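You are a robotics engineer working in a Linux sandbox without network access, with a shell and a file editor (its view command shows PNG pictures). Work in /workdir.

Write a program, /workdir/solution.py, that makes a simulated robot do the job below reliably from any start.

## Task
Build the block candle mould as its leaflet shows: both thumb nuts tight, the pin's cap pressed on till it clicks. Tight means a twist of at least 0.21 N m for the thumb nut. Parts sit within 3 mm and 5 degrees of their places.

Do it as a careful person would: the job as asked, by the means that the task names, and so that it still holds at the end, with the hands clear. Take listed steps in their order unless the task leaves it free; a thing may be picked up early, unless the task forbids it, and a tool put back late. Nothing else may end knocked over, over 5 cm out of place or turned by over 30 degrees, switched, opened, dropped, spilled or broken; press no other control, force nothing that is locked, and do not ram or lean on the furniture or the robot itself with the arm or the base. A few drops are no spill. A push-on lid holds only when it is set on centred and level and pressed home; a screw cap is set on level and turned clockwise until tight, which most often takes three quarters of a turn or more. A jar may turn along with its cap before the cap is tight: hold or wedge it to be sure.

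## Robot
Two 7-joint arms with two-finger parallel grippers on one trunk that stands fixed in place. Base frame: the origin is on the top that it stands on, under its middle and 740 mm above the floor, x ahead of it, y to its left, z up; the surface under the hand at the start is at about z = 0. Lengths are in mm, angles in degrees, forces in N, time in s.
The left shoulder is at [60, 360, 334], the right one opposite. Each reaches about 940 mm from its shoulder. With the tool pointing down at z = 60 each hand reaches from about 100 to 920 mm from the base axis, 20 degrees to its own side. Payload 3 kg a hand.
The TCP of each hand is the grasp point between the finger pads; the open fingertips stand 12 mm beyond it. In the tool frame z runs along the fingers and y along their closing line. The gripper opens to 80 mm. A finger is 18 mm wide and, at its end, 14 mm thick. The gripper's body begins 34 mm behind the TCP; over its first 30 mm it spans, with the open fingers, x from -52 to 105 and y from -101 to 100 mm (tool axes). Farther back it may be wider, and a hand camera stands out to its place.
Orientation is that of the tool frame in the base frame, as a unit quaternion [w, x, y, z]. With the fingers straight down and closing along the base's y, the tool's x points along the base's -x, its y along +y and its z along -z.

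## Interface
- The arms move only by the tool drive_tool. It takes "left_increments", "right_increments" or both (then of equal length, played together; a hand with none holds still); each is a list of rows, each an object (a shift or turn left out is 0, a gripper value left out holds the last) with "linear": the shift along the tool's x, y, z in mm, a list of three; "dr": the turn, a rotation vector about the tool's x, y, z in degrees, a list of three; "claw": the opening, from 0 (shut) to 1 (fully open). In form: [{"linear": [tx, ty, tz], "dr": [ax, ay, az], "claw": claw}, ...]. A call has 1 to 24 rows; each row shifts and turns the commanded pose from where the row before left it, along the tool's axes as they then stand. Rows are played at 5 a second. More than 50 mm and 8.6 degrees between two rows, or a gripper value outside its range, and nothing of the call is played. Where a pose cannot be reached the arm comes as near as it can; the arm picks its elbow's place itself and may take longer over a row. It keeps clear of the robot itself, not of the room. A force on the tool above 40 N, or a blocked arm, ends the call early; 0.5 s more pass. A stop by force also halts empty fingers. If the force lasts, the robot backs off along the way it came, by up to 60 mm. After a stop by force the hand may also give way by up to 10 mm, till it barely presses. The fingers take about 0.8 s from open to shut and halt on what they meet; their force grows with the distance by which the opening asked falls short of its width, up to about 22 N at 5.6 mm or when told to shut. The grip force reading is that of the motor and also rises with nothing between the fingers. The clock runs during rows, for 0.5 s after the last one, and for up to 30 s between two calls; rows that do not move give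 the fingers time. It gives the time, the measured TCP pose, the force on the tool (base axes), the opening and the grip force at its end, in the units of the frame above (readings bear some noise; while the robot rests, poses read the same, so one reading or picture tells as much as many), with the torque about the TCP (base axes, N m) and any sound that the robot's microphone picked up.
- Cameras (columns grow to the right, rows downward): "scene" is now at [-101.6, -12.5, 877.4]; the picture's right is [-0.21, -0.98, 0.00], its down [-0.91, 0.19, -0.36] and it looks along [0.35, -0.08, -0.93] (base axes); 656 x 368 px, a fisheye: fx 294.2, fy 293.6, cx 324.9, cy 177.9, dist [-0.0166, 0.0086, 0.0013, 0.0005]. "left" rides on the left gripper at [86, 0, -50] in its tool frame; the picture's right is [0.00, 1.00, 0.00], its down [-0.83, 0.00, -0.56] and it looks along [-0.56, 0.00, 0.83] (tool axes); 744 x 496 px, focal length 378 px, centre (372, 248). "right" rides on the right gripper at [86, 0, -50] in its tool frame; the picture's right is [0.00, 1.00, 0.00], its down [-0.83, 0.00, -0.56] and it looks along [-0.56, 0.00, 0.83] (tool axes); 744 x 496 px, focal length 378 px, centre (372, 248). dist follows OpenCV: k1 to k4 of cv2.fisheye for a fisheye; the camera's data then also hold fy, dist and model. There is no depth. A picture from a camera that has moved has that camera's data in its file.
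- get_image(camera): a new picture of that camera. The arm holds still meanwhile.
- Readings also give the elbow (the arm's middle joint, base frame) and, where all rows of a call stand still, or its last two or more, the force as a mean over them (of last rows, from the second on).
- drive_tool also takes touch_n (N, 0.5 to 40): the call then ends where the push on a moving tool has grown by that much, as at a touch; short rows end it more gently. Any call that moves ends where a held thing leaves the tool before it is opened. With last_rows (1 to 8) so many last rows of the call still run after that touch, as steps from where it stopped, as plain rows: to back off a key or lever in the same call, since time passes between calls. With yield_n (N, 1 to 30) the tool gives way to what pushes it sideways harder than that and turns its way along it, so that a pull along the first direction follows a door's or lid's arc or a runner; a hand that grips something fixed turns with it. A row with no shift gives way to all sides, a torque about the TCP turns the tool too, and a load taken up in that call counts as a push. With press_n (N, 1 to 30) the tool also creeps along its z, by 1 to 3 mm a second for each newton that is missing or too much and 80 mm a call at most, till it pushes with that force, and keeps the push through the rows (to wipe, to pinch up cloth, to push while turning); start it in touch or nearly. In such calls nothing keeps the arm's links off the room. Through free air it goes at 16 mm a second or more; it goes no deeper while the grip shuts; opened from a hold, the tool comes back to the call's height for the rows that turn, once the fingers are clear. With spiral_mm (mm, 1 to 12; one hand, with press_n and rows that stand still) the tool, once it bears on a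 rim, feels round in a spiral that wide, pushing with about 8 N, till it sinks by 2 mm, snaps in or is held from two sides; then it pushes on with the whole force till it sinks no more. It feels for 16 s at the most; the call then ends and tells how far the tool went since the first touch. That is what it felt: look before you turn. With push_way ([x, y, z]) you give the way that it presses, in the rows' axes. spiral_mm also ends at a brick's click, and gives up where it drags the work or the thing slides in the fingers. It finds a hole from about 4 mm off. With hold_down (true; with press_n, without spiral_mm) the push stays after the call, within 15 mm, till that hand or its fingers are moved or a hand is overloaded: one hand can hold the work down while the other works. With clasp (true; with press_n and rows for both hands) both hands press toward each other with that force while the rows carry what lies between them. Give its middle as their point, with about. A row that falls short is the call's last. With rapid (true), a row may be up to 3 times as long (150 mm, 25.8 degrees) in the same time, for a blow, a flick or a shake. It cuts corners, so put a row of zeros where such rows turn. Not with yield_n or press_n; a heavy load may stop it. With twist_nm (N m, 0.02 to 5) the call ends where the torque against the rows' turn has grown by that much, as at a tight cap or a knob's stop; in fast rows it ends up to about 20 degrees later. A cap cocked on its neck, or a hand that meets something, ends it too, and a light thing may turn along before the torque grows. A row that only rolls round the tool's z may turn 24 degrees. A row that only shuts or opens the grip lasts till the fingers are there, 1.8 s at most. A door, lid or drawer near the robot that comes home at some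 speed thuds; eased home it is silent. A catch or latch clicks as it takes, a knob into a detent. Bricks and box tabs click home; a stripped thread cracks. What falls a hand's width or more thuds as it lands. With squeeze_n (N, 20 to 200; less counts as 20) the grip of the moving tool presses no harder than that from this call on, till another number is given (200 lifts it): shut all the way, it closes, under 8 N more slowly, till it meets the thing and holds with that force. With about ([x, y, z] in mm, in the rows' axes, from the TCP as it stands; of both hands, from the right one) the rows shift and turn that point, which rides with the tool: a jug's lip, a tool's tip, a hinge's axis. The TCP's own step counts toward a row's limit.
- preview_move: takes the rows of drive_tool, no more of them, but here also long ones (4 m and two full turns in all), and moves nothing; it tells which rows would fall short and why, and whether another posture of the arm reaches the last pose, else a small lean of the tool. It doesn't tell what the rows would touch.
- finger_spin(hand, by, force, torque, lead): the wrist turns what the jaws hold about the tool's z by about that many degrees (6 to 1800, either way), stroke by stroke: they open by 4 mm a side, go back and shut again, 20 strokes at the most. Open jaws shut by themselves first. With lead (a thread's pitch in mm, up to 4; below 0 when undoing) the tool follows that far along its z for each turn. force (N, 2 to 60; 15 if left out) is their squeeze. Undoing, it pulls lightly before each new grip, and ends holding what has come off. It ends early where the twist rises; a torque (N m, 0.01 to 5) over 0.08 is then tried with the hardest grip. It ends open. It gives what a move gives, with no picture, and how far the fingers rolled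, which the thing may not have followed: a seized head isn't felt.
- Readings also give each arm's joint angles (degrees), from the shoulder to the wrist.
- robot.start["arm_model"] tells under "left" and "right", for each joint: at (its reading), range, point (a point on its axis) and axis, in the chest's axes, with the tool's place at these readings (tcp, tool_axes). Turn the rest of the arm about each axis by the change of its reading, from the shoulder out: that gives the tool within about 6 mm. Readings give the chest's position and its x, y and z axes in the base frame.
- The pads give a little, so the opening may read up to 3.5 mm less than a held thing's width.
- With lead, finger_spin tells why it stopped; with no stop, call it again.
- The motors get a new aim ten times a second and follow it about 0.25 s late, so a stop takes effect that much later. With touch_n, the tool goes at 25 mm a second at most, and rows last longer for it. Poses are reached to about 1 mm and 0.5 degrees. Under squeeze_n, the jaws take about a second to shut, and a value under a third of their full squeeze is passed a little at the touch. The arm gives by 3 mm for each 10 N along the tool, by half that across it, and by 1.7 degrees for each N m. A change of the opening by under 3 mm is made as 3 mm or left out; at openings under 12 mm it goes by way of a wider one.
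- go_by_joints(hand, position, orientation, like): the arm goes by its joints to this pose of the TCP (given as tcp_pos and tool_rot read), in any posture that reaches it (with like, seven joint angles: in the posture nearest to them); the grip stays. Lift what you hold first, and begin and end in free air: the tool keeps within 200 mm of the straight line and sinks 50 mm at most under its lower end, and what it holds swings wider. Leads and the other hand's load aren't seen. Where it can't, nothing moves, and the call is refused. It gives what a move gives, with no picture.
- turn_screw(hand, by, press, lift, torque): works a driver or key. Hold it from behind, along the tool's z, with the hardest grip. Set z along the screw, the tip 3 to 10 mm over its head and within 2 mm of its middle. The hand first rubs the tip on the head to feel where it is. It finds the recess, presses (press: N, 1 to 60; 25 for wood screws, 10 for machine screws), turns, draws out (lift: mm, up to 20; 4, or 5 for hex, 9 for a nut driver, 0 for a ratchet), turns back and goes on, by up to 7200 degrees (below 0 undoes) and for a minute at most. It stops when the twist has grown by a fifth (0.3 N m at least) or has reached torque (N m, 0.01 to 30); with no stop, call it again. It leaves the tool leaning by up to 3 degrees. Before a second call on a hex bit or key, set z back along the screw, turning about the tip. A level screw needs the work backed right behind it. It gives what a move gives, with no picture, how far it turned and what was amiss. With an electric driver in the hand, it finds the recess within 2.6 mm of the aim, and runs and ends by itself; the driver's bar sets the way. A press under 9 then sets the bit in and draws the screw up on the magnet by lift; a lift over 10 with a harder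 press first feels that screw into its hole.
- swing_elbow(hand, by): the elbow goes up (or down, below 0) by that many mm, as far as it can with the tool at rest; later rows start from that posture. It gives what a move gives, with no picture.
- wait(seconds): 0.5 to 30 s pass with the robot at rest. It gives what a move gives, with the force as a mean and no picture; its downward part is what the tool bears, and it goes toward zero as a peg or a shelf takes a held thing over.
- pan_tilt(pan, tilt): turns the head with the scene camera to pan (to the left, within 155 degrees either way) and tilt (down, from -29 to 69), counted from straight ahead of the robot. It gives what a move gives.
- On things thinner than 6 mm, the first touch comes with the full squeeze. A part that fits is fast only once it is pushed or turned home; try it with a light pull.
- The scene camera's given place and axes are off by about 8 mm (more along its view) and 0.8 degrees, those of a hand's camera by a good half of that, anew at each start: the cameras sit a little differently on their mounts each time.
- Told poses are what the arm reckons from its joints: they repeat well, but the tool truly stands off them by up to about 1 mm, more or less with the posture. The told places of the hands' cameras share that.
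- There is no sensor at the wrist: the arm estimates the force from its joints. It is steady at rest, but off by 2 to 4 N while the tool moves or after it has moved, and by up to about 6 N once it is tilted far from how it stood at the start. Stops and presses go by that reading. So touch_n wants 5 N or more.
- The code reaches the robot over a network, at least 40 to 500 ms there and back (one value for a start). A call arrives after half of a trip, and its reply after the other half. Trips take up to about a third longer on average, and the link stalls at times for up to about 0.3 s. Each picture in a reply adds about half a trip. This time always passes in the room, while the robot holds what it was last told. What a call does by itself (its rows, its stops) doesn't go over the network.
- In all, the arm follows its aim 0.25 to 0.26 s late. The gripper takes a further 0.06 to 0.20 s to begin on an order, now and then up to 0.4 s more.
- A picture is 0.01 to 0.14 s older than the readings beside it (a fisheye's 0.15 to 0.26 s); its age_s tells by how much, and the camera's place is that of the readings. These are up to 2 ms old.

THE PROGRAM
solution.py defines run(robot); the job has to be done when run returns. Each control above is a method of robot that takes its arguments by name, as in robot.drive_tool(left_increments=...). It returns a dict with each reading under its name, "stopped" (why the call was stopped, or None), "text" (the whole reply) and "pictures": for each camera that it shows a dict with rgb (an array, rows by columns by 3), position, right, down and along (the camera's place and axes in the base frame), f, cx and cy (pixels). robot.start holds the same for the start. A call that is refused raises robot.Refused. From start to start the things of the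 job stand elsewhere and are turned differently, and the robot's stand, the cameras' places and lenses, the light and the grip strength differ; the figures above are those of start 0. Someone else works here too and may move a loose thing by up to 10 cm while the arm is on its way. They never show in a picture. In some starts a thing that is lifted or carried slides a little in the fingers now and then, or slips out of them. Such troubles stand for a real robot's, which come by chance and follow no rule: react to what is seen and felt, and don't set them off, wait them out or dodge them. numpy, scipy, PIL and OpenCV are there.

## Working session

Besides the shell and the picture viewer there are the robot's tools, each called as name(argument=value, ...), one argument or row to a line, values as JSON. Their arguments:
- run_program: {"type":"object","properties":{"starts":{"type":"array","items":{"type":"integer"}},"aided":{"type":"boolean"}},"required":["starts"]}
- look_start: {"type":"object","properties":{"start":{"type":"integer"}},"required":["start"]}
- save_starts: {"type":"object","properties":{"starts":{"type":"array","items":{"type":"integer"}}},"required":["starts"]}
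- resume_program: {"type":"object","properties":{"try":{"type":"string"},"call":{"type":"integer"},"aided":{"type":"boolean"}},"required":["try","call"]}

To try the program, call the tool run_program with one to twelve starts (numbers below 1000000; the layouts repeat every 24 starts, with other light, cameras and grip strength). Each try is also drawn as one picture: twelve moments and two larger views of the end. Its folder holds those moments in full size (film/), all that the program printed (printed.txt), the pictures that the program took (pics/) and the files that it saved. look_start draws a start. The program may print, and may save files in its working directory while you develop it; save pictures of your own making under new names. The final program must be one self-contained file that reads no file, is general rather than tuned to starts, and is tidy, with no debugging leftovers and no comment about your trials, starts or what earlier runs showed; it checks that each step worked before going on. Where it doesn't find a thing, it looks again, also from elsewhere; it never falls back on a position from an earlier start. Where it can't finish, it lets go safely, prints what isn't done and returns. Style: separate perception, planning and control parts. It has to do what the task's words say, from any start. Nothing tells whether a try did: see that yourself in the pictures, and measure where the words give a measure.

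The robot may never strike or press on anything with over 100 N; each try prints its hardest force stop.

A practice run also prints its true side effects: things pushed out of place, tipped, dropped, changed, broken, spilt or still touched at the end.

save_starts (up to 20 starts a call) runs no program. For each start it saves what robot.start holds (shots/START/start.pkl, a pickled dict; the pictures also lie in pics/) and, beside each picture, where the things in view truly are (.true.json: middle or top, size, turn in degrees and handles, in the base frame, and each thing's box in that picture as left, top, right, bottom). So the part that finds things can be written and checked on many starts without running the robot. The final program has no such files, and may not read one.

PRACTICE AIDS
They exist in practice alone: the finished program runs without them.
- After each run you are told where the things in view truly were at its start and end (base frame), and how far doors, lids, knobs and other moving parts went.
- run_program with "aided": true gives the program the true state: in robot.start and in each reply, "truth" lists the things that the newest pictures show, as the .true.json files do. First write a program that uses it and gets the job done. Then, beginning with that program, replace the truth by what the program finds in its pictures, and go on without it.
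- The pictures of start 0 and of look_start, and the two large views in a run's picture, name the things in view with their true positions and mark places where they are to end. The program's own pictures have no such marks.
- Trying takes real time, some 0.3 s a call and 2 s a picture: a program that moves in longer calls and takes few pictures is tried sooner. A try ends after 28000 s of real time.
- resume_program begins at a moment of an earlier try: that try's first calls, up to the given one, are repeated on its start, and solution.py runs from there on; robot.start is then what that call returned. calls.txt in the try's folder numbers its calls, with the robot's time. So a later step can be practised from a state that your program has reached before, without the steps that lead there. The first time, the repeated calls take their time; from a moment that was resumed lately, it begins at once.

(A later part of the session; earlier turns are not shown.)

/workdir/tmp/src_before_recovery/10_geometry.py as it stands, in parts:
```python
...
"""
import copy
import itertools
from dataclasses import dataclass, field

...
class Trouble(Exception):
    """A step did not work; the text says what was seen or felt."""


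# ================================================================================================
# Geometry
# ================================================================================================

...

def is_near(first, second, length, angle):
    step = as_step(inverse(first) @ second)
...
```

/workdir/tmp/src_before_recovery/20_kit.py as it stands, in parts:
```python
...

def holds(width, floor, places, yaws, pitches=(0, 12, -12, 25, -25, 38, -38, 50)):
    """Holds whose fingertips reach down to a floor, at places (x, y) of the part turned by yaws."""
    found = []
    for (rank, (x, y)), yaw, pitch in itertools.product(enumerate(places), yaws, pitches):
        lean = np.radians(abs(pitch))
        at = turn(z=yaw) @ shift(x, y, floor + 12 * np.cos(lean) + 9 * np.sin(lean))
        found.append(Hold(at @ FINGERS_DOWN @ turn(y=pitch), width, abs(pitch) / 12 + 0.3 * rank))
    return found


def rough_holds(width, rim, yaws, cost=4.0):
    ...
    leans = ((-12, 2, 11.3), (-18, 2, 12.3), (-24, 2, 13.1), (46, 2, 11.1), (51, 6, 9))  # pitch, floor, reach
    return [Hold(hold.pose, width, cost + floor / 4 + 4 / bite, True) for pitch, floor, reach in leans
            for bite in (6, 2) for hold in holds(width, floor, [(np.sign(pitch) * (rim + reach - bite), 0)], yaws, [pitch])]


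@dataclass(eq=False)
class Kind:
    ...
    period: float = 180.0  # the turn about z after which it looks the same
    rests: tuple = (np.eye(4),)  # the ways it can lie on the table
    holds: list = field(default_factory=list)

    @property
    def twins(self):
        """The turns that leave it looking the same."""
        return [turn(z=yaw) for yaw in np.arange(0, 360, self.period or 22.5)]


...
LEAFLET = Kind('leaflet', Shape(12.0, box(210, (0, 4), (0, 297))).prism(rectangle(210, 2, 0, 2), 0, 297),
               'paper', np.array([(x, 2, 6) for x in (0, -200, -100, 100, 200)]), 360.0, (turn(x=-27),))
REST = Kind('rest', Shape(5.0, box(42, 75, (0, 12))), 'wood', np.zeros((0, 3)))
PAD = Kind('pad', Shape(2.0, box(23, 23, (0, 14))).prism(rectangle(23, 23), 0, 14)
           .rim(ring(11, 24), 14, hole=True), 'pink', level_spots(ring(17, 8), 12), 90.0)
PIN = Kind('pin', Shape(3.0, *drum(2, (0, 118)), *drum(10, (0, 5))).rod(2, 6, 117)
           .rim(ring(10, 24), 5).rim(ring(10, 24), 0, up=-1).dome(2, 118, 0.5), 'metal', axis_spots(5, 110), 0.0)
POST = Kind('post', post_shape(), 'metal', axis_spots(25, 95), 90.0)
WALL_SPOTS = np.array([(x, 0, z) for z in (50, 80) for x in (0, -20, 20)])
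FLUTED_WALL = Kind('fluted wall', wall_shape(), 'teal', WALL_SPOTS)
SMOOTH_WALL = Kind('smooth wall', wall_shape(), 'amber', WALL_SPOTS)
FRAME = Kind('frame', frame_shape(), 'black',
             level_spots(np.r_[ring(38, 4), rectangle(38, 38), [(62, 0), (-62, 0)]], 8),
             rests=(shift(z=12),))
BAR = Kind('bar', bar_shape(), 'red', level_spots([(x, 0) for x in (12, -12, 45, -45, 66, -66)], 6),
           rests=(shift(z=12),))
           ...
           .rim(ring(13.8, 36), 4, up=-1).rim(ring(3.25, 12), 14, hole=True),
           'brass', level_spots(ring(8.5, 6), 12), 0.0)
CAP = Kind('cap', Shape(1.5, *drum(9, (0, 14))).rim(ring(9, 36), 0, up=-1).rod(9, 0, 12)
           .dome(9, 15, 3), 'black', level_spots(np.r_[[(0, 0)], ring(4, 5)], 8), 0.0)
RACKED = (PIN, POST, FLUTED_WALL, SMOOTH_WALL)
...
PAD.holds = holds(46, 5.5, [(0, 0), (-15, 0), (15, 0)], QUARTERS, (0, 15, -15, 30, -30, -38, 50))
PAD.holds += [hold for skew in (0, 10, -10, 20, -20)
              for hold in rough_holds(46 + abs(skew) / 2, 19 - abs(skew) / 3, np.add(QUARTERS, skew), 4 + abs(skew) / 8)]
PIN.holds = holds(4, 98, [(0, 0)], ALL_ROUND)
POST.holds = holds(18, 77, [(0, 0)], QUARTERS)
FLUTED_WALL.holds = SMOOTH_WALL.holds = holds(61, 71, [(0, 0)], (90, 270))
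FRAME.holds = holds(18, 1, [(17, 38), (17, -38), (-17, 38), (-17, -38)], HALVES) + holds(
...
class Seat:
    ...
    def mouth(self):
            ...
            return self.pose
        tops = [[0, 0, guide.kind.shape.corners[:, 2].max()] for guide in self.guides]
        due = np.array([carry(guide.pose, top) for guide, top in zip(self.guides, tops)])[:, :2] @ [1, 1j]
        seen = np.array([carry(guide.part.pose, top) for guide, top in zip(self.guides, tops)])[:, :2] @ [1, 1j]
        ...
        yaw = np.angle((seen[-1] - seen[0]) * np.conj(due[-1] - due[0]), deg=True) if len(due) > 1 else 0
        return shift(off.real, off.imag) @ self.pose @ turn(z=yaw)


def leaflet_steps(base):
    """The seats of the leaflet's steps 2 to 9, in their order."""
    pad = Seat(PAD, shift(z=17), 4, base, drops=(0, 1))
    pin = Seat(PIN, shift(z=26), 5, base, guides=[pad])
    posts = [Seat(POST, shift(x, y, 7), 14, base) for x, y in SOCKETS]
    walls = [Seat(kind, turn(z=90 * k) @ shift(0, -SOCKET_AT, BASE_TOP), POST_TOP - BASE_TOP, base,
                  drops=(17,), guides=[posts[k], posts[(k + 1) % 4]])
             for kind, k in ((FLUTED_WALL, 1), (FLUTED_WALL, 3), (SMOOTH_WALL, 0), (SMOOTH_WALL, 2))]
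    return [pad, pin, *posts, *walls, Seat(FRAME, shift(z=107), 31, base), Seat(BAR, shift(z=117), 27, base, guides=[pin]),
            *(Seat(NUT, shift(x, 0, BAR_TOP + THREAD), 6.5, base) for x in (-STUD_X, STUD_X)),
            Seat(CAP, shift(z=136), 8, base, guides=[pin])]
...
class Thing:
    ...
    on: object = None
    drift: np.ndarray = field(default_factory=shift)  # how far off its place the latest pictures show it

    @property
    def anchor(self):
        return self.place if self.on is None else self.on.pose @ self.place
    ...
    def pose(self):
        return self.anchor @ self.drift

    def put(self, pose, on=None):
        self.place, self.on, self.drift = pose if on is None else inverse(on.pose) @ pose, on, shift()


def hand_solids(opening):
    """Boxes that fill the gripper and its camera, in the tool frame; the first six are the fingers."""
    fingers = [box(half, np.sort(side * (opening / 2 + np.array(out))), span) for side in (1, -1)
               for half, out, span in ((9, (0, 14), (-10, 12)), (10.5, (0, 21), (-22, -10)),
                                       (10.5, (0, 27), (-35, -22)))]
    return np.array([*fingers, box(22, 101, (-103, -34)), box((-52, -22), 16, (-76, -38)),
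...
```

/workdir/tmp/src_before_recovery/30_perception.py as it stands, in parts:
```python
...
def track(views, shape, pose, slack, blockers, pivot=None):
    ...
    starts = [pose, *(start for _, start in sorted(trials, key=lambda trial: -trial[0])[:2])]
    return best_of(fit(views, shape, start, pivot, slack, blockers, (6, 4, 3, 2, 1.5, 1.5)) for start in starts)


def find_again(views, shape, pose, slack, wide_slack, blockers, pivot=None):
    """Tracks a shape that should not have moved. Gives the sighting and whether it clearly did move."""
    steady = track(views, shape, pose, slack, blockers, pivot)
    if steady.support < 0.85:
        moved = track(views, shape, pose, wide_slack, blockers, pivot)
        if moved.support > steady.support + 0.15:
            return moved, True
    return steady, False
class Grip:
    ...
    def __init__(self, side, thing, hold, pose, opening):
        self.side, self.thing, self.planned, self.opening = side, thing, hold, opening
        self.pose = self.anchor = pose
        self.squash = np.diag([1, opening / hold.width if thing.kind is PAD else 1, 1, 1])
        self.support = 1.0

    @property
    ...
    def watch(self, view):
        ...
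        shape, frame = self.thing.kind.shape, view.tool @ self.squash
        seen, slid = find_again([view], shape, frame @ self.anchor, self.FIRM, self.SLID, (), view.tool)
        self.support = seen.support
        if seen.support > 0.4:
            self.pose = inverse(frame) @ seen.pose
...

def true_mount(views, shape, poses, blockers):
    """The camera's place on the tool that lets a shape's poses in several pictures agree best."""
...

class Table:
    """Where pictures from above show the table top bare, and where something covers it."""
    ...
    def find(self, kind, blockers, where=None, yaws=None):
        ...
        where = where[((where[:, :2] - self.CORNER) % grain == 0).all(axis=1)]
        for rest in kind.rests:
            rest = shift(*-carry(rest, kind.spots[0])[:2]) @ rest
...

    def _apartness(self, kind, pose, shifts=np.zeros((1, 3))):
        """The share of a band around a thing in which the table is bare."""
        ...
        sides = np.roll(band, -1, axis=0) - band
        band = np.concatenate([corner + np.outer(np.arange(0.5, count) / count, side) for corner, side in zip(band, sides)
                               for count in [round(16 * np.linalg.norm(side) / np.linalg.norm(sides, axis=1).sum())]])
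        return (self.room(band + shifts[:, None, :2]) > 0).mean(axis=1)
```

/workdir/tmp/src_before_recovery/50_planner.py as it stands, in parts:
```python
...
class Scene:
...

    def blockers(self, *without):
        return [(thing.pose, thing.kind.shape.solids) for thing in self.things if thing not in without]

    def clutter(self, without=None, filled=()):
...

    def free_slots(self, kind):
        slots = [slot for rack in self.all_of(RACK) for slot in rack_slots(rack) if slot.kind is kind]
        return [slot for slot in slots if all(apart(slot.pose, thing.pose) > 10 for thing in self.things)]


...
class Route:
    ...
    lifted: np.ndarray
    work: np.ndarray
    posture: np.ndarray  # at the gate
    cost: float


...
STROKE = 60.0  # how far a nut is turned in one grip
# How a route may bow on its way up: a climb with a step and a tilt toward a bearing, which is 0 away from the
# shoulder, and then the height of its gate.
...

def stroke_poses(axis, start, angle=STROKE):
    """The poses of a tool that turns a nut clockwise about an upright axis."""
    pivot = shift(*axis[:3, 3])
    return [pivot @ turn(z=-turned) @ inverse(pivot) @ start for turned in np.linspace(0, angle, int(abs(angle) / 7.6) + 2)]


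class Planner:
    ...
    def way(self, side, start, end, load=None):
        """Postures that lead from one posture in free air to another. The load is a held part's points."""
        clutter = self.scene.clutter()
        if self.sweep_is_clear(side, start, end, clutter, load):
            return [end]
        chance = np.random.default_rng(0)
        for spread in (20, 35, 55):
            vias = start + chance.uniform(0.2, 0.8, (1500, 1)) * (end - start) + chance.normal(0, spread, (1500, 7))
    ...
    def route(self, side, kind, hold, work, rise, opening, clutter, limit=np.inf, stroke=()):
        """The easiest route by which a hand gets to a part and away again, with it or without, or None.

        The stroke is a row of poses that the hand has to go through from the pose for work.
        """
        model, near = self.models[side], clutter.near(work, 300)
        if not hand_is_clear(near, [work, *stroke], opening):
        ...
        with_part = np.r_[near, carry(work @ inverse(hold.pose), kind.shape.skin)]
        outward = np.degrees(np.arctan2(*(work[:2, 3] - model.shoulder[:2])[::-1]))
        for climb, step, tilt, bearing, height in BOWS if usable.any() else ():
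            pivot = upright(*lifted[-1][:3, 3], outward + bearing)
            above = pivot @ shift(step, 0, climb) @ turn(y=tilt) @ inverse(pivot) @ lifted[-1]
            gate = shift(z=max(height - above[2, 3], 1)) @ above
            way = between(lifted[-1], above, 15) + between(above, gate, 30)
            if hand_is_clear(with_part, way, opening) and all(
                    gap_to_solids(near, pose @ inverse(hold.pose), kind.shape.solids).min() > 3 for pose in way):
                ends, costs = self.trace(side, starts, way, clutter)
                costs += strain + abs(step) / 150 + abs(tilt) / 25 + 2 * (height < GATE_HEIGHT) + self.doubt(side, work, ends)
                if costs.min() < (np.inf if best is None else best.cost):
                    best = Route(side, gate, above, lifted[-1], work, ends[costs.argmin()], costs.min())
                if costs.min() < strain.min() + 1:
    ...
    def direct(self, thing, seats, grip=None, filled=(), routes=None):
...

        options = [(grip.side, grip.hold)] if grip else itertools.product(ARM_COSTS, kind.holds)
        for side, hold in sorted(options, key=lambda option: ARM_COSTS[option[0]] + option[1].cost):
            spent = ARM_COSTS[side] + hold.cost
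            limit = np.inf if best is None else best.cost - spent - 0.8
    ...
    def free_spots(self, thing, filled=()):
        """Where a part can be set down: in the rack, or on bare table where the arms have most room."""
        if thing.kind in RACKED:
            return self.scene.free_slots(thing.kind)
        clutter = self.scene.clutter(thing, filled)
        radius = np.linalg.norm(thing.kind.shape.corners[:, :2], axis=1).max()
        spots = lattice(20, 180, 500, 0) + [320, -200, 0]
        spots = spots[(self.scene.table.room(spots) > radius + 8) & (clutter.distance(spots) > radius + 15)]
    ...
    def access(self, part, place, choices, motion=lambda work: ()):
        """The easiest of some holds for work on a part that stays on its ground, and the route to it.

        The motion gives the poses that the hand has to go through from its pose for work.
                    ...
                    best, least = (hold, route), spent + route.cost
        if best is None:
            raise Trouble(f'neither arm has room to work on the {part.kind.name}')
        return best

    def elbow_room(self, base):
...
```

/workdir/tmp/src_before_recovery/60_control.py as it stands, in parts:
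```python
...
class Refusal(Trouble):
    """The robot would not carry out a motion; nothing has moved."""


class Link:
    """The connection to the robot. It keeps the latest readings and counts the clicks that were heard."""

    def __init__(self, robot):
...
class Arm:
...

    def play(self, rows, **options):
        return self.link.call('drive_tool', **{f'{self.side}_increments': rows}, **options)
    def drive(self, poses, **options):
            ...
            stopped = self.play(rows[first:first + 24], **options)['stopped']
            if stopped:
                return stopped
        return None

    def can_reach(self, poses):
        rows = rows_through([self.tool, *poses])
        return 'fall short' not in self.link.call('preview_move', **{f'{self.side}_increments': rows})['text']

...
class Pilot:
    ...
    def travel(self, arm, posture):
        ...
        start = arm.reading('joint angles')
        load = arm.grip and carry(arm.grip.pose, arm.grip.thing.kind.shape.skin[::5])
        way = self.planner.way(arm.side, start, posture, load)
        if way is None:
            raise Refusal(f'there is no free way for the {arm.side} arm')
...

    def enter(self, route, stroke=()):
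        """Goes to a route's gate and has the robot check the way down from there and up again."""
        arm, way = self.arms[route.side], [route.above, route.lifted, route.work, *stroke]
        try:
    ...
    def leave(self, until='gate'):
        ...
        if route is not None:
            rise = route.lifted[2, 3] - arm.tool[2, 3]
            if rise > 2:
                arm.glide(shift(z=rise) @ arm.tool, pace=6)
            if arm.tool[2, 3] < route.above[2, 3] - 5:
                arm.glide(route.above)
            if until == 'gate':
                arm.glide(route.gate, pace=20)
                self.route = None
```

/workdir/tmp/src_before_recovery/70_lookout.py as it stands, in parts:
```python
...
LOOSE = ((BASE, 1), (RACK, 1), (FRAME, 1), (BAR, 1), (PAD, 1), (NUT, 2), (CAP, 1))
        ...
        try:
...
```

```bash
cd /workdir; cat > /tmp/e2.py <<'P'
exec(open('/workdir/dev/sub.py').read())
# ---- geometry
sub('10','''import copy
import itertools
from dataclasses''','''import contextlib
import copy
import itertools
from collections import Counter
from dataclasses''')
sub('10','''    """A step did not work; the text says what was seen or felt."""
''','''    """A step did not work; the text says what was seen or felt."""


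class Impasse(Exception):
    """The job can't be finished; the text says why."""
''')
# ---- kit
sub('20','''def holds(width, floor, places, yaws, pitches=(0, 12, -12, 25, -25, 38, -38, 50)):
    """Holds whose fingertips reach down to a floor, at places (x, y) of the part turned by yaws."""
    found = []
    for (rank, (x, y)), yaw, pitch in itertools.product(enumerate(places), yaws, pitches):
        lean = np.radians(abs(pitch))
        at = turn(z=yaw) @ shift(x, y, floor + 12 * np.cos(lean) + 9 * np.sin(lean))
        found.append(Hold(at @ FINGERS_DOWN @ turn(y=pitch), width, abs(pitch) / 12 + 0.3 * rank))
    return found
''','''def tip_depth(pitch):
    """How far the fingertips of a leaning hand reach below its grasp point."""
    return 12 * np.cos(np.radians(pitch)) + 9 * np.sin(np.radians(abs(pitch)))


def holds(width, floor, places, yaws, pitches=(0, 12, -12, 25, -25, 38, -38, 50), cost=0.0):
    """Holds whose fingertips reach down to a floor, at places (x, y) of the part turned by yaws."""
    return [Hold(turn(z=yaw) @ shift(x, y, floor + tip_depth(pitch)) @ FINGERS_DOWN @ turn(y=pitch),
                 width, cost + abs(pitch) / 12 + 0.3 * rank)
            for (rank, (x, y)), yaw, pitch in itertools.product(enumerate(places), yaws, pitches)]
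''')
sub('20','''    return [Hold(hold.pose, width, cost + floor / 4 + 4 / bite, True) for pitch, floor, reach in leans
            for bite in (6, 2) for hold in holds(width, floor, [(np.sign(pitch) * (rim + reach - bite), 0)], yaws, [pitch])]
''','''    return [Hold(hold.pose, width, cost + floor / 4 + 4 / bite, True)
            for (pitch, floor, reach), bite in itertools.product(leans, (6, 2))
            for hold in holds(width, floor, [(np.sign(pitch) * (rim + reach - bite), 0)], yaws, [pitch])]
''')
sub('20','''    rests: tuple = (np.eye(4),)  # the ways it can lie on the table
    holds: list = field(default_factory=list)

    @property
    def twins(self):
        """The turns that leave it looking the same."""
        return [turn(z=yaw) for yaw in np.arange(0, 360, self.period or 22.5)]
''','''    rest: np.ndarray = field(default_factory=shift)  # how it is laid out on the table
    steepest: float = 0.0  # how far from upright it can be once it has fallen
    reversible: bool = False  # whether it is the same upside down
    holds: list = field(default_factory=list)

    @property
    def height(self):
        return self.shape.corners[:, 2].max()

    @property
    def girth(self):
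        """How far it reaches out from its axis."""
        return np.linalg.norm(self.shape.corners[:, :2], axis=1).max()

    @property
    def flips(self):
        return [shift(), shift(z=self.height) @ turn(x=180)][:1 + self.reversible]

    @property
    def twins(self):
        """The turns that leave it looking the same."""
        return [flip @ turn(z=yaw) for flip in self.flips for yaw in np.arange(0, 360, self.period or 22.5)]
''')
sub('20',"360.0, (turn(x=-27),))","360.0, turn(x=-27))")
sub('20',"level_spots(ring(17, 8), 12), 90.0)","level_spots(ring(17, 8), 12), 90.0, steepest=180)")
sub('20',""".rim(ring(10, 24), 5).rim(ring(10, 24), 0, up=-1).dome(2, 118, 0.5), 'metal', axis_spots(5, 110), 0.0)""",""".rim(ring(10, 24), 5).rim(ring(10, 24), 0, up=-1).dome(2, 118, 0.5),
           'metal', axis_spots(5, 110), 0.0, steepest=120)""")
sub('20',"axis_spots(25, 95), 90.0)","axis_spots(25, 95), 90.0, steepest=90, reversible=True)")
sub('20',"'teal', WALL_SPOTS)","'teal', WALL_SPOTS, steepest=90, reversible=True)")
sub('20',"'amber', WALL_SPOTS)","'amber', WALL_SPOTS, steepest=90, reversible=True)")
sub('20',"""             rests=(shift(z=12),))
BAR""","""             rest=shift(z=12), steepest=25)
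BAR""")
sub('20',"           rests=(shift(z=12),))\nNUT","           rest=shift(z=12), steepest=25)\nNUT")
sub('20',"level_spots(ring(8.5, 6), 12), 0.0)","level_spots(ring(8.5, 6), 12), 0.0, steepest=180)")
sub('20',"ring(4, 5)], 8), 0.0)","ring(4, 5)], 8), 0.0, steepest=180)")
sub('20',"""PAD.holds += [hold for skew in (0, 10, -10, 20, -20)
              for hold in rough_holds(46 + abs(skew) / 2, 19 - abs(skew) / 3, np.add(QUARTERS, skew), 4 + abs(skew) / 8)]
""","""PAD.holds += [hold for skew in (0, 10, -10, 20, -20) for hold in
              rough_holds(46 + abs(skew) / 2, 19 - abs(skew) / 3, np.add(QUARTERS, skew), 4 + abs(skew) / 8)]
""")
sub('20',"holds(61, 71, [(0, 0)], (90, 270))","holds(61, 71, [(0, 0)], (90, 270)) + holds(4, 71, [(0, 0)], HALVES, cost=8)")
sub('20',"""        tops = [[0, 0, guide.kind.shape.corners[:, 2].max()] for guide in self.guides]
""","""        tops = [[0, 0, guide.kind.height] for guide in self.guides]
""")
sub('20','''        return shift(off.real, off.imag) @ self.pose @ turn(z=yaw)
''','''        return shift(off.real, off.imag) @ self.pose @ turn(z=yaw)

    @property
    def done(self):
        return self.part is not None and (self.fast or self.kind not in (NUT, CAP))

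    def misfit(self, thing):
        """How far off this seat a thing is, as a share of what is allowed."""
        off = inverse(self.pose) @ thing.pose
        if self.kind is NUT:
            off[2, 3] = max(off[2, 3], 0)
        return max(np.linalg.norm(off[:3, 3]) / (3.8 if self.kind is CAP else 2.8), tilt_of(off) / 4)
''')
sub('20',"drops=(17,)","drops=(17, 22, 28)")
sub('20',"""    return [pad, pin, *posts, *walls, Seat(FRAME, shift(z=107), 31, base), Seat(BAR, shift(z=117), 27, base, guides=[pin]),
""","""    return [pad, pin, *posts, *walls, Seat(FRAME, shift(z=POST_TOP), 31, base),
            Seat(BAR, shift(z=117), 27, base, guides=[pin]),
""")
sub('20','''the latest pictures show it

''','''the latest pictures show it
    astray: bool = False  # whether it has to be looked for

''')
sub('20','''        return self.anchor @ self.drift

''','''        return self.anchor @ self.drift

    @property
    def middle(self):
        return carry(self.pose, [0, 0, self.kind.height / 2])

    @property
    def fallen(self):
        return self.on is None and tilt_of(self.place) > 1

''')
# ---- perception
sub('30','''def find_again(views, shape, pose, slack, wide_slack, blockers, pivot=None):
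    """Tracks a shape that should not have moved. Gives the sighting and whether it clearly did move."""
    steady = track(views, shape, pose, slack, blockers, pivot)
    if steady.support < 0.85:
        moved = track(views, shape, pose, wide_slack, blockers, pivot)
        if moved.support > steady.support + 0.15:
''','''def find_again(views, shape, pose, slack, wide_slack, blockers, pivot=None, margin=0.15):
    """Tracks a shape that should not have moved. Gives the sighting and whether it clearly did move."""
    steady = track(views, shape, pose, slack, blockers, pivot)
    if steady.support < 1 - margin:
        moved = track(views, shape, pose, wide_slack, blockers, pivot)
        if moved.support > steady.support + margin:
''')
sub('30','''        self.pose = self.anchor = pose
        self.squash = np.diag([1, opening / hold.width if thing.kind is PAD else 1, 1, 1])
        self.support = 1.0
''','''        squared = as_step(pose @ hold.pose) * [1, 0, 1, 0, 1, 0]  # the pads centre the part and square it up
        self.pose = self.anchor = nudge(squared) @ inverse(hold.pose)
        self.squash = np.diag([1, opening / hold.width if thing.kind is PAD else 1, 1, 1])
''')
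sub('30','''        seen, slid = find_again([view], shape, frame @ self.anchor, self.FIRM, self.SLID, (), view.tool)
        self.support = seen.support
''','''        seen, slid = find_again([view], shape, frame @ self.anchor, self.FIRM, self.SLID, (), view.tool, 0.08)
        if seen.support < 0.45:
            swung = best_of(track([view], shape, frame @ turn(y=pitch) @ self.anchor, self.SLID, (), view.tool)
                            for pitch in (-26, -13, 13, 26))
            if swung.support > seen.support + 0.25:
                seen, slid = swung, True
''')
s=open('/workdir/src/30_perception.py').read()
a,b=s.index('def true_mount'),s.index('class Table')
s=s[:a]+'''def true_mount(views, poses):
    """The camera's place on the tool that lets a thing's poses in several pictures agree best, and their scatter."""
    def misses(steps):
        mount, pose = views[0].mount @ nudge(steps[:6]), poses[0] @ nudge(steps[6:])
        return np.array([as_step(inverse(pose) @ view.tool @ mount @ inverse(view.camera) @ seen)
                         for view, seen in zip(views, poses)])

    def weighed(steps):
        return np.r_[(misses(steps) / [0.25, 0.25, 0.35, 0.15, 0.15, 0.05]).ravel(),
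                     steps[:6] / [5, 5, 5, 0.35, 0.35, 0.35]]

    steps = least_squares(weighed, np.zeros(12), loss='soft_l1').x
    return views[0].mount @ nudge(steps[:6]), float(np.sqrt(np.mean(misses(steps)[:, :3] ** 2)))


def credit(views, kind, seen):
    """A sighting with its support lessened where it rests on few points or the paint is wrong."""
    seen.support *= min(1, seen.points / 30) * (1 + paint_merit(views, kind, seen.pose)[0]) / 2
    return seen


def attitudes(kind, yaw, step, spin_step):
    """Turns about its middle, some steps apart, that cover all the ways in which a thing can lie."""
    for tilt in np.linspace(0, kind.steepest, round(kind.steepest / step) + 1):
        sine = np.sin(np.radians(tilt))
        span = 360 if sine > 0.01 else kind.period
        spins = np.linspace(0, kind.period, max(1, round(kind.period * sine / spin_step)), endpoint=False)
        for swing in np.linspace(-span / 2, span / 2, max(1, round(span / step)), endpoint=False):
            for spin in spins:
                yield turn(z=yaw + swing) @ turn(x=tilt) @ turn(z=spin) @ shift(z=-kind.height / 2)


class Ground:
    """The heights of the known things around a point of the table."""
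    GRAIN, CELLS, WINDOW = 2.0, 300, 130

    def __init__(self, middle, blockers):
        self.middle, self.blockers = middle, blockers
        heights = np.zeros((self.CELLS, self.CELLS), np.float32)
        for pose, solids in blockers:
            points = carry(pose, np.concatenate([box_skin(solid, 0.7 * self.GRAIN) for solid in solids]))
            np.maximum.at(heights, self._cells(points), points[:, 2])
        self.heights = cv2.erode(heights, np.ones((3, 3)))

    def _cells(self, points):
        cells = np.clip((points[..., :2] - self.middle[:2]) / self.GRAIN + self.CELLS / 2, 0, self.CELLS - 1)
        return cells[..., 0].astype(int), cells[..., 1].astype(int)

    def resting(self, shape, pose, shifts):
        """Level shifts, each raised till the shape just rests on the ground."""
        skin = carry(pose, shape.skin)
        skin = skin[np.argsort(skin[:, 2])]
        underside = skin[np.unique(skin[:, :2] // 6 @ [1, 1000], return_index=True)[1]]
        rises = self.heights[self._cells(underside + shifts[:, None])] - underside[:, 2]
        return np.c_[shifts[:, :2], rises.max(axis=1)]

    def find(self, views, kind, shape, yaw):
        """Sightings of a thing that lies anyhow on this ground."""
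        reach = np.hypot(kind.girth, kind.height / 2)
        grain = np.clip(reach / 8, 3, 6)
        step, spin_step = np.degrees(1.5 * grain / np.array([reach, kind.girth]))
        window, trials = lattice(grain, self.WINDOW, self.WINDOW, 0) + self.middle, []
        for pose in attitudes(kind, yaw, step, spin_step):
            shifts = self.resting(kind.shape, pose, window)
            trials.append((pose, shifts[paint_merit(views, kind, pose, shifts) >= 0.4]))
        lean, spin = step / 2 if kind.steepest else 0.05, spin_step / 2 if kind.period else 0.01
        slack = np.array([*[grain / 2] * 3, lean, lean, spin])
        return [track(views, shape, pose, slack, self.blockers, pose @ shift(z=kind.height / 2))
                for pose in likely_poses(views, shape, trials, grain, ())[:12]]


'''+s[b:]
a,b=s.index('        for rest in kind.rests:'),s.index('    def _apartness')
s=s[:a]+'''        rest = shift(*-carry(kind.rest, kind.spots[0])[:2]) @ kind.rest
        step = np.degrees(1.5 * grain / np.linalg.norm(carry(rest, kind.shape.skin)[:, :2], axis=1).max())
        for yaw in np.arange(*(yaws or (0, kind.period or 1)), step):
            pose, shifts = turn(z=yaw) @ rest, where
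            for spot in carry(pose, kind.spots):
                shifts = shifts[self.room(shifts + spot) <= 2 * self.GRAIN]
            shifts = shifts[self._apartness(kind, pose, shifts) >= 0.3]
            trials.append((pose, shifts[paint_merit(self.views, kind, pose, shifts) >= 0.45]))
        found = []
        for pose in likely_poses(self.views, kind.shape, trials, grain, blockers)[:8]:
            seen = credit(self.views, kind, fit(self.views, kind.shape, pose, shift(*pose[:3, 3]), LYING, blockers))
            seen.support *= min(1, 0.5 + self._apartness(kind, seen.pose)[0])
            found.append(seen)
        return sorted(found, key=lambda seen: -seen.support)

'''+s[b:]
open('/workdir/src/30_perception.py','w').write(s)
sub('30','''        band = np.concatenate([corner + np.outer(np.arange(0.5, count) / count, side) for corner, side in zip(band, sides)
                               for count in [round(16 * np.linalg.norm(side) / np.linalg.norm(sides, axis=1).sum())]])
''','''        counts = np.round(16 * np.linalg.norm(sides, axis=1) / np.linalg.norm(sides, axis=1).sum())
        band = np.concatenate([corner + np.outer(np.arange(0.5, count) / count, side)
                               for corner, side, count in zip(band, sides, counts)])
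''')
# ---- planning
sub('40','''        return [(thing.pose, thing.kind.shape.solids) for thing in self.things if thing not in without]
''','''        return [(thing.pose, thing.kind.shape.solids) for thing in self.placed if thing not in without]
''') if 'def blockers' in open('/workdir/src/40_arm_model.py').read() else sub('50','''        return [(thing.pose, thing.kind.shape.solids) for thing in self.things if thing not in without]
''','''        return [(thing.pose, thing.kind.shape.solids) for thing in self.placed if thing not in without]
''')
P
python3 /tmp/e2.py; grep -n "class Scene" src/*; grep -rn "rests" src dev/*.py | cut -c1-150; cat tmp/p46.txt tmp/p99.txt
```

```text
src/50_planner.py:19:class Scene:
src/30_perception.py:288:    """A sighting with its support lessened where it rests on few points or the paint is wrong."""
src/30_perception.py:321:        """Level shifts, each raised till the shape just rests on the ground."""
src/70_lookout.py:95:        return levelled(seen.pose, kind.rests[0][2, 3]) if seen.support > 0.45 else None
dev/world.py:7:        for e in L[n]: S.things.append(Thing(k,upright(*e[:2],0,e[3])@k.rests[0]))
dev/world.py:8:    for e in L['mould leaflet']+L.get('puzzle leaflet',[(L['mould leaflet'][0][0],L['mould leaflet'][0][1]+560,0,-90)]): S.things.appen
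 0 slide [42. 14.  0.] r-28(1) pa:r(8)>r30(4) pi:r12(3) po:l(3) po:l(2) po:r(1) po:r12(2) fl:ld17(3) fl:ld17(4) sm:ld17(3) sm:r12d17(2) fr:r(2) ba:l(2) nu:l(2)+l0(0) nu:r25(4)+r12(1) ca:r12(3)+l0(0) 107
 0 slide [63. 42.  0.] r40(1) pa:l50(10) pi:r12(2) po:l(2) po:r12(2) po:r(1) po:r(1) fl:rd17(2) fl:ld17(3) sm:ld17(3) sm:rd17(1) fr:r(1) ba:l(2) nu:r-12(3)+l0(0) nu:r25(4)+r0(1) ca:r12(2)+r-20(0) 73
```

```bash
cd /workdir; sed -i 's/\.rests\[0\]/.rest/g' src/70_lookout.py dev/world.py; cat > /tmp/e3.py <<'P'
exec(open('/workdir/dev/sub.py').read())
sub('50','''    def blockers(self, *without):''','''    @property
    def placed(self):
        """The things whose places are known."""
        return [thing for thing in self.things if not thing.astray and not (thing.on and thing.on.astray)]

    def blockers(self, *without):''')
sub('50','''    def free_slots(self, kind):
        slots = [slot for rack in self.all_of(RACK) for slot in rack_slots(rack) if slot.kind is kind]
        return [slot for slot in slots if all(apart(slot.pose, thing.pose) > 10 for thing in self.things)]
''','''    def vacant(self, kind, seats=None):
        """Those of some seats, or else of the rack's slots, that are for a kind and have none like it in them."""
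        seats = rack_slots(*self.all_of(RACK)) if seats is None else seats
        rivals = [thing for thing in self.placed if thing.on and thing.kind.height == kind.height]
        return [seat for seat in seats
                if seat.kind is kind and all(apart(seat.pose, thing.pose) > 10 for thing in rivals)]
''')
sub('50','''    work: np.ndarray
    posture: np.ndarray  # at the gate
''','''    work: np.ndarray
    stroke: list  # the poses that the hand has to go through from the pose for work
    posture: np.ndarray  # at the gate
''')
sub('50','''def stroke_poses(axis, start, angle=STROKE):
    """The poses of a tool that turns a nut clockwise about an upright axis."""
    pivot = shift(*axis[:3, 3])
    return [pivot @ turn(z=-turned) @ inverse(pivot) @ start for turned in np.linspace(0, angle, int(abs(angle) / 7.6) + 2)]
''','''def holds_as_it_lies(thing, clutter):
    """More holds for a part that has fallen: from above, with the fingertips as low as its ground allows."""
    kind, near, found = thing.kind, clutter.near(thing.pose, 400), []
    seeds = [hold for hold in kind.holds if hold.pose[2, 2] < -0.999]
    for flip, seed, by_end, pitch in itertools.product(kind.flips, seeds, (False, True), (0, 20, -24, 35, 46)):
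        height = min(seed.pose[2, 3], kind.height - 3) if by_end else 0.55 * kind.height
        pose = thing.pose @ flip @ shift(z=height - seed.pose[2, 3]) @ seed.pose
        across = pose[:3, 1].copy()
        down = unit(across[2] * across - UP)
        pose[:3, :3] = np.c_[np.cross(across, down), across, down]
        for sink in (15, 8, 4, 2.5, 1.2, 0.4) if abs(across[2]) < 0.72 else ():
            work = pose @ shift(z=min(sink - tip_depth(pitch), 0)) @ turn(y=pitch)
            if hand_is_clear(near, [work], opening_for(seed, True)):
                found.append(Hold(inverse(thing.pose) @ work, seed.width, seed.cost + 6 * abs(across[2]) + by_end))
                break
    return found


def stroke_poses(axis, start, angle=STROKE):
    """The poses of a tool that turns a nut clockwise about an upright axis."""
    pivot = shift(*axis[:3, 3])
    return [pivot @ turn(z=-turned) @ inverse(pivot) @ start
            for turned in np.linspace(0, angle, int(abs(angle) / 7.6) + 2)]
''')
sub('50','''        """The easiest route by which a hand gets to a part and away again, with it or without, or None.

        The stroke is a row of poses that the hand has to go through from the pose for work.
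        """
''','''        """The easiest route by which a hand gets to a part and away again, with it or without, or None."""
''')
sub('50','''        outward = np.degrees(np.arctan2(*(work[:2, 3] - model.shoulder[:2])[::-1]))
''','''        outward = bearing(model.shoulder, work[:3, 3])

        def load_gap(pose):
            return gap_to_solids(near, pose @ inverse(hold.pose), kind.shape.solids).min()

        least_gap = min(3, load_gap(lifted[-1]) - 1)
''')
sub('50','''        for climb, step, tilt, bearing, height in BOWS if usable.any() else ():
            pivot = upright(*lifted[-1][:3, 3], outward + bearing)
''','''        for climb, step, tilt, heading, height in BOWS if usable.any() else ():
            pivot = upright(*lifted[-1][:3, 3], outward + heading)
''')
sub('50','''            if hand_is_clear(with_part, way, opening) and all(
                    gap_to_solids(near, pose @ inverse(hold.pose), kind.shape.solids).min() > 3 for pose in way):
                ends, costs = self.trace(side, starts, way, clutter)
                costs += strain + abs(step) / 150 + abs(tilt) / 25 + 2 * (height < GATE_HEIGHT) + self.doubt(side, work, ends)
''','''            if hand_is_clear(with_part, way, opening) and all(load_gap(pose) > least_gap for pose in way):
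                ends, costs = self.trace(side, starts, way, clutter)
                costs += strain + abs(step) / 150 + abs(tilt) / 25 + 2 * (height < GATE_HEIGHT)
                costs += self.doubt(side, work, ends)
''')
sub('50',"lifted[-1], work, ends[costs.argmin()]","lifted[-1], work, stroke, ends[costs.argmin()]")
sub('50',"a step and a tilt toward a bearing,","a step and a tilt toward a heading,")
sub('10','''def is_near(''','''def bearing(start, end):
    return float(np.degrees(np.arctan2(end[1] - start[1], end[0] - start[0])))


def is_near(''')
sub('50','''        options = [(grip.side, grip.hold)] if grip else itertools.product(ARM_COSTS, kind.holds)
''','''        options = [(grip.side, grip.hold)] if grip else itertools.product(
            ARM_COSTS, kind.holds + (holds_as_it_lies(thing, clutter) if thing.fallen else []))
''')
sub('50','''        if thing.kind in RACKED:
            return self.scene.free_slots(thing.kind)
        clutter = self.scene.clutter(thing, filled)
        radius = np.linalg.norm(thing.kind.shape.corners[:, :2], axis=1).max()
''','''        return self.scene.vacant(thing.kind) if thing.kind in RACKED else self.bare_spots(thing, filled)

    def bare_spots(self, thing, filled=()):
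        clutter, radius = self.scene.clutter(thing, filled), thing.kind.girth
''')
sub('50','''        """The easiest of some holds for work on a part that stays on its ground, and the route to it.
''','''        """The easiest of some holds for work on a part that stays on its ground and the route to it, or None.
''')
sub('50','''        if best is None:
            raise Trouble(f'neither arm has room to work on the {part.kind.name}')
        return best
''','''        return best
''')
# ---- control
sub('60','''    """The robot would not carry out a motion; nothing has moved."""
''','''    """The robot would not carry out a motion; nothing has moved."""


class Shortfall(Trouble):
    """A hand did not get to its aim, though nothing stopped it."""
''')
sub('60','''            if stopped:
                raise Trouble(f'the {self.side} hand was stopped: {stopped}')
            if is_near(self.tool, goal, 2, 1.5):
                return
        if not is_near(self.tool, goal, 4, 2.5):
            raise Trouble(f'the {self.side} hand fell short of its aim')
''','''            arrived = is_near(self.tool, goal, 2, 1.5)
            if stopped and not (arrived and 'touch_n' in options):
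                raise Trouble(f'the {self.side} hand was stopped: {stopped}')
            if arrived:
                return
        if not is_near(self.tool, goal, 4, 2.5):
            raise Shortfall(f'the {self.side} hand fell short of its aim')
''')
sub('60','''    def play(self, rows, **options):''','''    @property
    def load(self):
        """Points on the part in the hand, in the tool's frame, or None."""
        return self.grip and carry(self.grip.pose, self.grip.thing.kind.shape.skin[::5])

    def play(self, rows, **options):''')
sub('60','''        load = arm.grip and carry(arm.grip.pose, arm.grip.thing.kind.shape.skin[::5])
        way = self.planner.way(arm.side, start, posture, load)
''','''        way = self.planner.way(arm.side, start, posture, arm.load)
''')
sub('60','''    def enter(self, route, stroke=()):''','''    def enter(self, route):''')
sub('60',"route.work, *stroke]","route.work, *route.stroke[::-4][::-1]]")
sub('60','''            rise = route.lifted[2, 3] - arm.tool[2, 3]
            if rise > 2:
                arm.glide(shift(z=rise) @ arm.tool, pace=6)
            if arm.tool[2, 3] < route.above[2, 3] - 5:
                arm.glide(route.above)
            if until == 'gate':
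                arm.glide(route.gate, pace=20)
                self.route = None
''','''            stages = [(shift(z=route.lifted[2, 3] - arm.tool[2, 3]) @ arm.tool, 6), (route.above, 12)]
            for goal, pace in stages + [(route.gate, 20)] * (until == 'gate'):
                if goal is route.gate or arm.tool[2, 3] < goal[2, 3] - 3:
                    with contextlib.suppress(Shortfall):
                        arm.glide(goal, pace)
            if until == 'gate':
                self.route = None
''')
# ---- lookout
sub('70','''    yaw = np.degrees(0.3 / np.linalg.norm(thing.kind.shape.corners[:, :2], axis=1).max()) if thing.kind.period else 0.01
    if thing.on is None:
''','''    yaw = np.degrees(0.3 / thing.kind.girth) if thing.kind.period else 0.01
    if thing.fallen:
        return np.array([0.8, 0.8, 0.8, 0.7, 0.7, yaw]), np.array([2, 2, 2, 2, 2, 3 * yaw])
    if thing.on is None:
''')
sub('70','''LOOSE = (''','''# Yaws and pitches of the hand for pictures from near by.
SIDES = ((0, 34), (70, 12), (-70, 12), (0, 55), (0, 8), (140, 30), (70, 34), (-70, 34), (-120, 30))
LOOSE = (''')
sub('70','''        postures, strain = self.planner.stances(arm.side, pose, self.scene.clutter())
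        if not len(postures) or strain[0] > 4:
            return None
''','''        clutter = self.scene.clutter()
        postures, strain = self.planner.stances(arm.side, pose, clutter)
        if not len(postures) or strain[0] > 4 or (arm.grip and clutter.distance(carry(pose, arm.load)).min() < 25):
            return None
''')
s=open('/workdir/src/70_lookout.py').read()
a,b=s.index('    def calibrate'),s.index('        for view in views:\n            view.mount = arm.mount\n        pose = track')
s=s[:a]+'''    def views_around(self, arm, target):
        """Pictures of a point from near by, from one side after another."""
        for yaw, pitch in SIDES:
            view = self.look_at(arm, target, 400, bearing(arm.model.shoulder, target) + yaw, pitch)
            if view:
                yield view

    def calibrate(self, arm, thing):
        """Finds where the arm's camera truly sits, from pictures of a large thing from many sides."""
        shape, blockers, views, poses = thing.kind.shape, self.scene.blockers(thing), [], []
        for view in self.views_around(arm, carry(thing.pose, [0, 0, 20])):
            seen = track([view], shape, thing.pose, UNCALIBRATED, blockers)
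            if seen.support > 0.6:
                views.append(view)
                poses.append(seen.pose)
        mount, scatter = true_mount(views, poses) if len(views) > 3 else (None, np.inf)
        log('calibrated', arm.side, len(views), round(scatter, 2), as_step(inverse(arm.told_mount) @ mount).round(2) if mount is not None else '')
        if scatter > 1:
            raise Trouble(f'the {arm.side} camera has too few pictures that agree on the {thing.kind.name}')
        arm.mount, arm.calibrated = mount, True
'''+s[b:]
a=s.index('    def look_round')
s=s[:a]+'''    def look_round(self, seats):
        """Looks at the whole table again, and from near by for each thing that is astray."""
        scene, views = self.scene, self.overview(OVERVIEWS[0])
        if views:
            scene.table = Table(views)
            for thing in scene.things:
                if thing.on is None and thing.kind not in (LEAFLET, REST):
                    shown = self.follow(views, thing)
                    thing.astray = thing.astray if shown is None else not shown
        for thing in scene.things:
            if thing.astray:
                self.hunt(thing, seats)

    def hunt(self, thing, seats):
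        """Looks for a thing about its last place, and then all round that. Checks on its neighbours, too."""
        for offset in np.r_[[(0, 0)], ring(190, 6)]:
            middle = np.r_[np.clip(thing.middle[:2] + offset, [130, -680], [480, 280]), 0]
            views = list(itertools.islice(self.views_around(self.pilot.arms['right'], middle), 4))
            if len(views) > 1 and self.seek(views, thing, middle, seats):
                for other in self.scene.placed:
                    if other.on and apart(other.pose, thing.pose) < 150 and self.follow(views, other) is False:
                        other.astray = True
                        self.seek(views, other, np.r_[other.middle[:2], 0], seats)
                        other.astray = False
                return
        raise Impasse(f'no picture shows the {thing.kind.name} any more')

    def seek(self, views, thing, middle, seats):
        """Finds a thing in some pictures: at its last place, in a seat or slot, or lying anyhow near a point."""
        scene, kind, blockers = self.scene, thing.kind, self.scene.blockers()
        load = [(part.kind.shape, part.place) for part in scene.things if part.on is thing]
        shape = kind.shape.joined(load) if load else kind.shape
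        homes = [thing] + [Thing(kind, shift(z=height) @ seat.place, seat.on)
                           for seat in scene.vacant(kind) + scene.vacant(kind, seats)
                           if apart(seat.pose, shift(*middle)) < 180 for height in np.arange(0, seat.depth, 8)]
        found = [(credit(views, kind, track(views, shape, home.anchor, slacks(home)[1], blockers)), home.on)
                 for home in homes]
        if max(seen.support for seen, _ in found) < 0.7:
            for seen in Ground(middle, blockers).find(views, kind, shape, yaw_of(thing.pose)):
                if all(np.linalg.norm(Thing(kind, seen.pose).middle - other.middle) > 14
                       for other in scene.placed if other.kind.shape is not BASE.shape):
                    found.append((credit(views, kind, seen), None))
        seen, ground = max(found, key=lambda pair: pair[0].support + 0.05 * bool(pair[1]))
        log('  SEEK', kind.name, as_step(seen.pose).round(1), round(seen.support, 2), ground and ground.kind.name, sorted(round(pair[0].support, 2) for pair in found)[-4:])
        if seen.support < 0.5:
            return False
        pose = seen.pose
        if ground is None and tilt_of(pose) < 3:
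            pose = levelled(pose, pose[2, 3] * (pose[2, 3] > 2.5))
        print(f'The {kind.name} is {apart(pose, thing.pose):.0f} mm from its last place, tilted by {tilt_of(pose):.0f} degrees.')
        thing.put(pose, ground)
        thing.astray = False
        return True
'''
open('/workdir/src/70_lookout.py','w').write(s)
sub('70','''                self.calibrate(arm, self.scene.things[0])
''','''                try:
                    self.calibrate(arm, self.scene.things[0])
                except Trouble as trouble:
                    print(f'Trouble: {trouble}.')
                    self.scene.things, views = [], []
                    continue
''')
sub('70',"raise Trouble(f'no picture shows the {\" or","raise Impasse(f'no picture shows the {\" or")
sub('70','''        if moved:
            log('  MOVED', thing.kind.name, as_step(inverse(thing.anchor) @ seen.pose))
            sunk = shift(z=thing.anchor[2, 3] - seen.pose[2, 3]) @ seen.pose
            thing.put(sunk if thing.on else levelled(sunk, sunk[2, 3]), thing.on)
''','''        if moved:
            log('  MOVED', thing.kind.name, as_step(inverse(thing.anchor) @ seen.pose))
            thing.put(seen.pose if thing.on or thing.fallen else levelled(seen.pose, thing.anchor[2, 3]), thing.on)
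''')
sub('70','''not self.shows(views[-1], thing)):
''','''not self.shows(views[-1], thing)):
                thing.astray = True
''')
sub('70','''        if seen.support < 0.4:
            raise Trouble(f'the {part.kind.name} is not seen on its stud')
''','''        if seen.support < 0.4:
            part.astray = True
            raise Trouble(f'the {part.kind.name} is not seen on its stud')
''')
sub('70','''            if len(scene.all_of(LEAFLET)) < 2 and all(apart(seen.pose, other.pose) > 400 for other in scene.all_of(LEAFLET)):
''','''            others = scene.all_of(LEAFLET)
            if len(others) < 2 and all(apart(seen.pose, other.pose) > 400 for other in others):
''')
sub('70','''        seen = fit([view], thing.kind.shape, thing.pose, thing.pose, slacks(thing)[0], self.scene.blockers(thing), (2, 1.5))
''','''        blockers = self.scene.blockers(thing)
        seen = fit([view], thing.kind.shape, thing.pose, thing.pose, slacks(thing)[0], blockers, (2, 1.5))
''')
P
python3 /tmp/e3.py; cat tmp/p46.txt tmp/p99.txt
```

```text
 0 slide [42. 14.  0.] r-28(1) pa:r(8)>r30(4) pi:r12(3) po:l(3) po:l(2) po:r(1) po:r12(2) fl:ld17(3) fl:ld17(4) sm:ld17(3) sm:r12d17(2) fr:r(2) ba:l(2) nu:l(2)+l0(0) nu:r25(4)+r12(1) ca:r12(3)+l0(0) 107
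 4 slide [ 42. -14.   0.] r40(0) early nut:r51(17) pa:r(7)>r30(3) pi:r(2) po:l(4) po:r12(7) po:r(1) po:r(1) fl:r12d17(3) fl:r25d17(4) sm:l-25d17(6) sm:r38d17(5) fr:r(1) ba:r(2) nu:r(2)+r12(1) nu:r12(2)+r12(0) ca:r(2)+r0(1) 82
 0 slide [63. 42.  0.] r40(1) pa:l50(10) pi:r12(2) po:l(2) po:r12(2) po:r(1) po:r(1) fl:rd17(2) fl:ld17(3) sm:ld17(3) sm:rd17(1) fr:r(1) ba:l(2) nu:r-12(3)+l0(0) nu:r25(4)+r0(1) ca:r12(2)+r-20(0) 73
 4 slide [ 42. -14.   0.] r40(0) early nut:r51(17) pa:r(7)>r30(3) pi:r(2) po:l(4) po:r12(7) po:r(1) po:r(1) fl:r12d17(3) fl:r25d17(4) sm:l-25d17(6) sm:r38d17(5) fr:r(1) ba:r(2) nu:r(2)+r12(1) nu:r12(2)+r12(0) ca:r(2)+r0(1) 83
```

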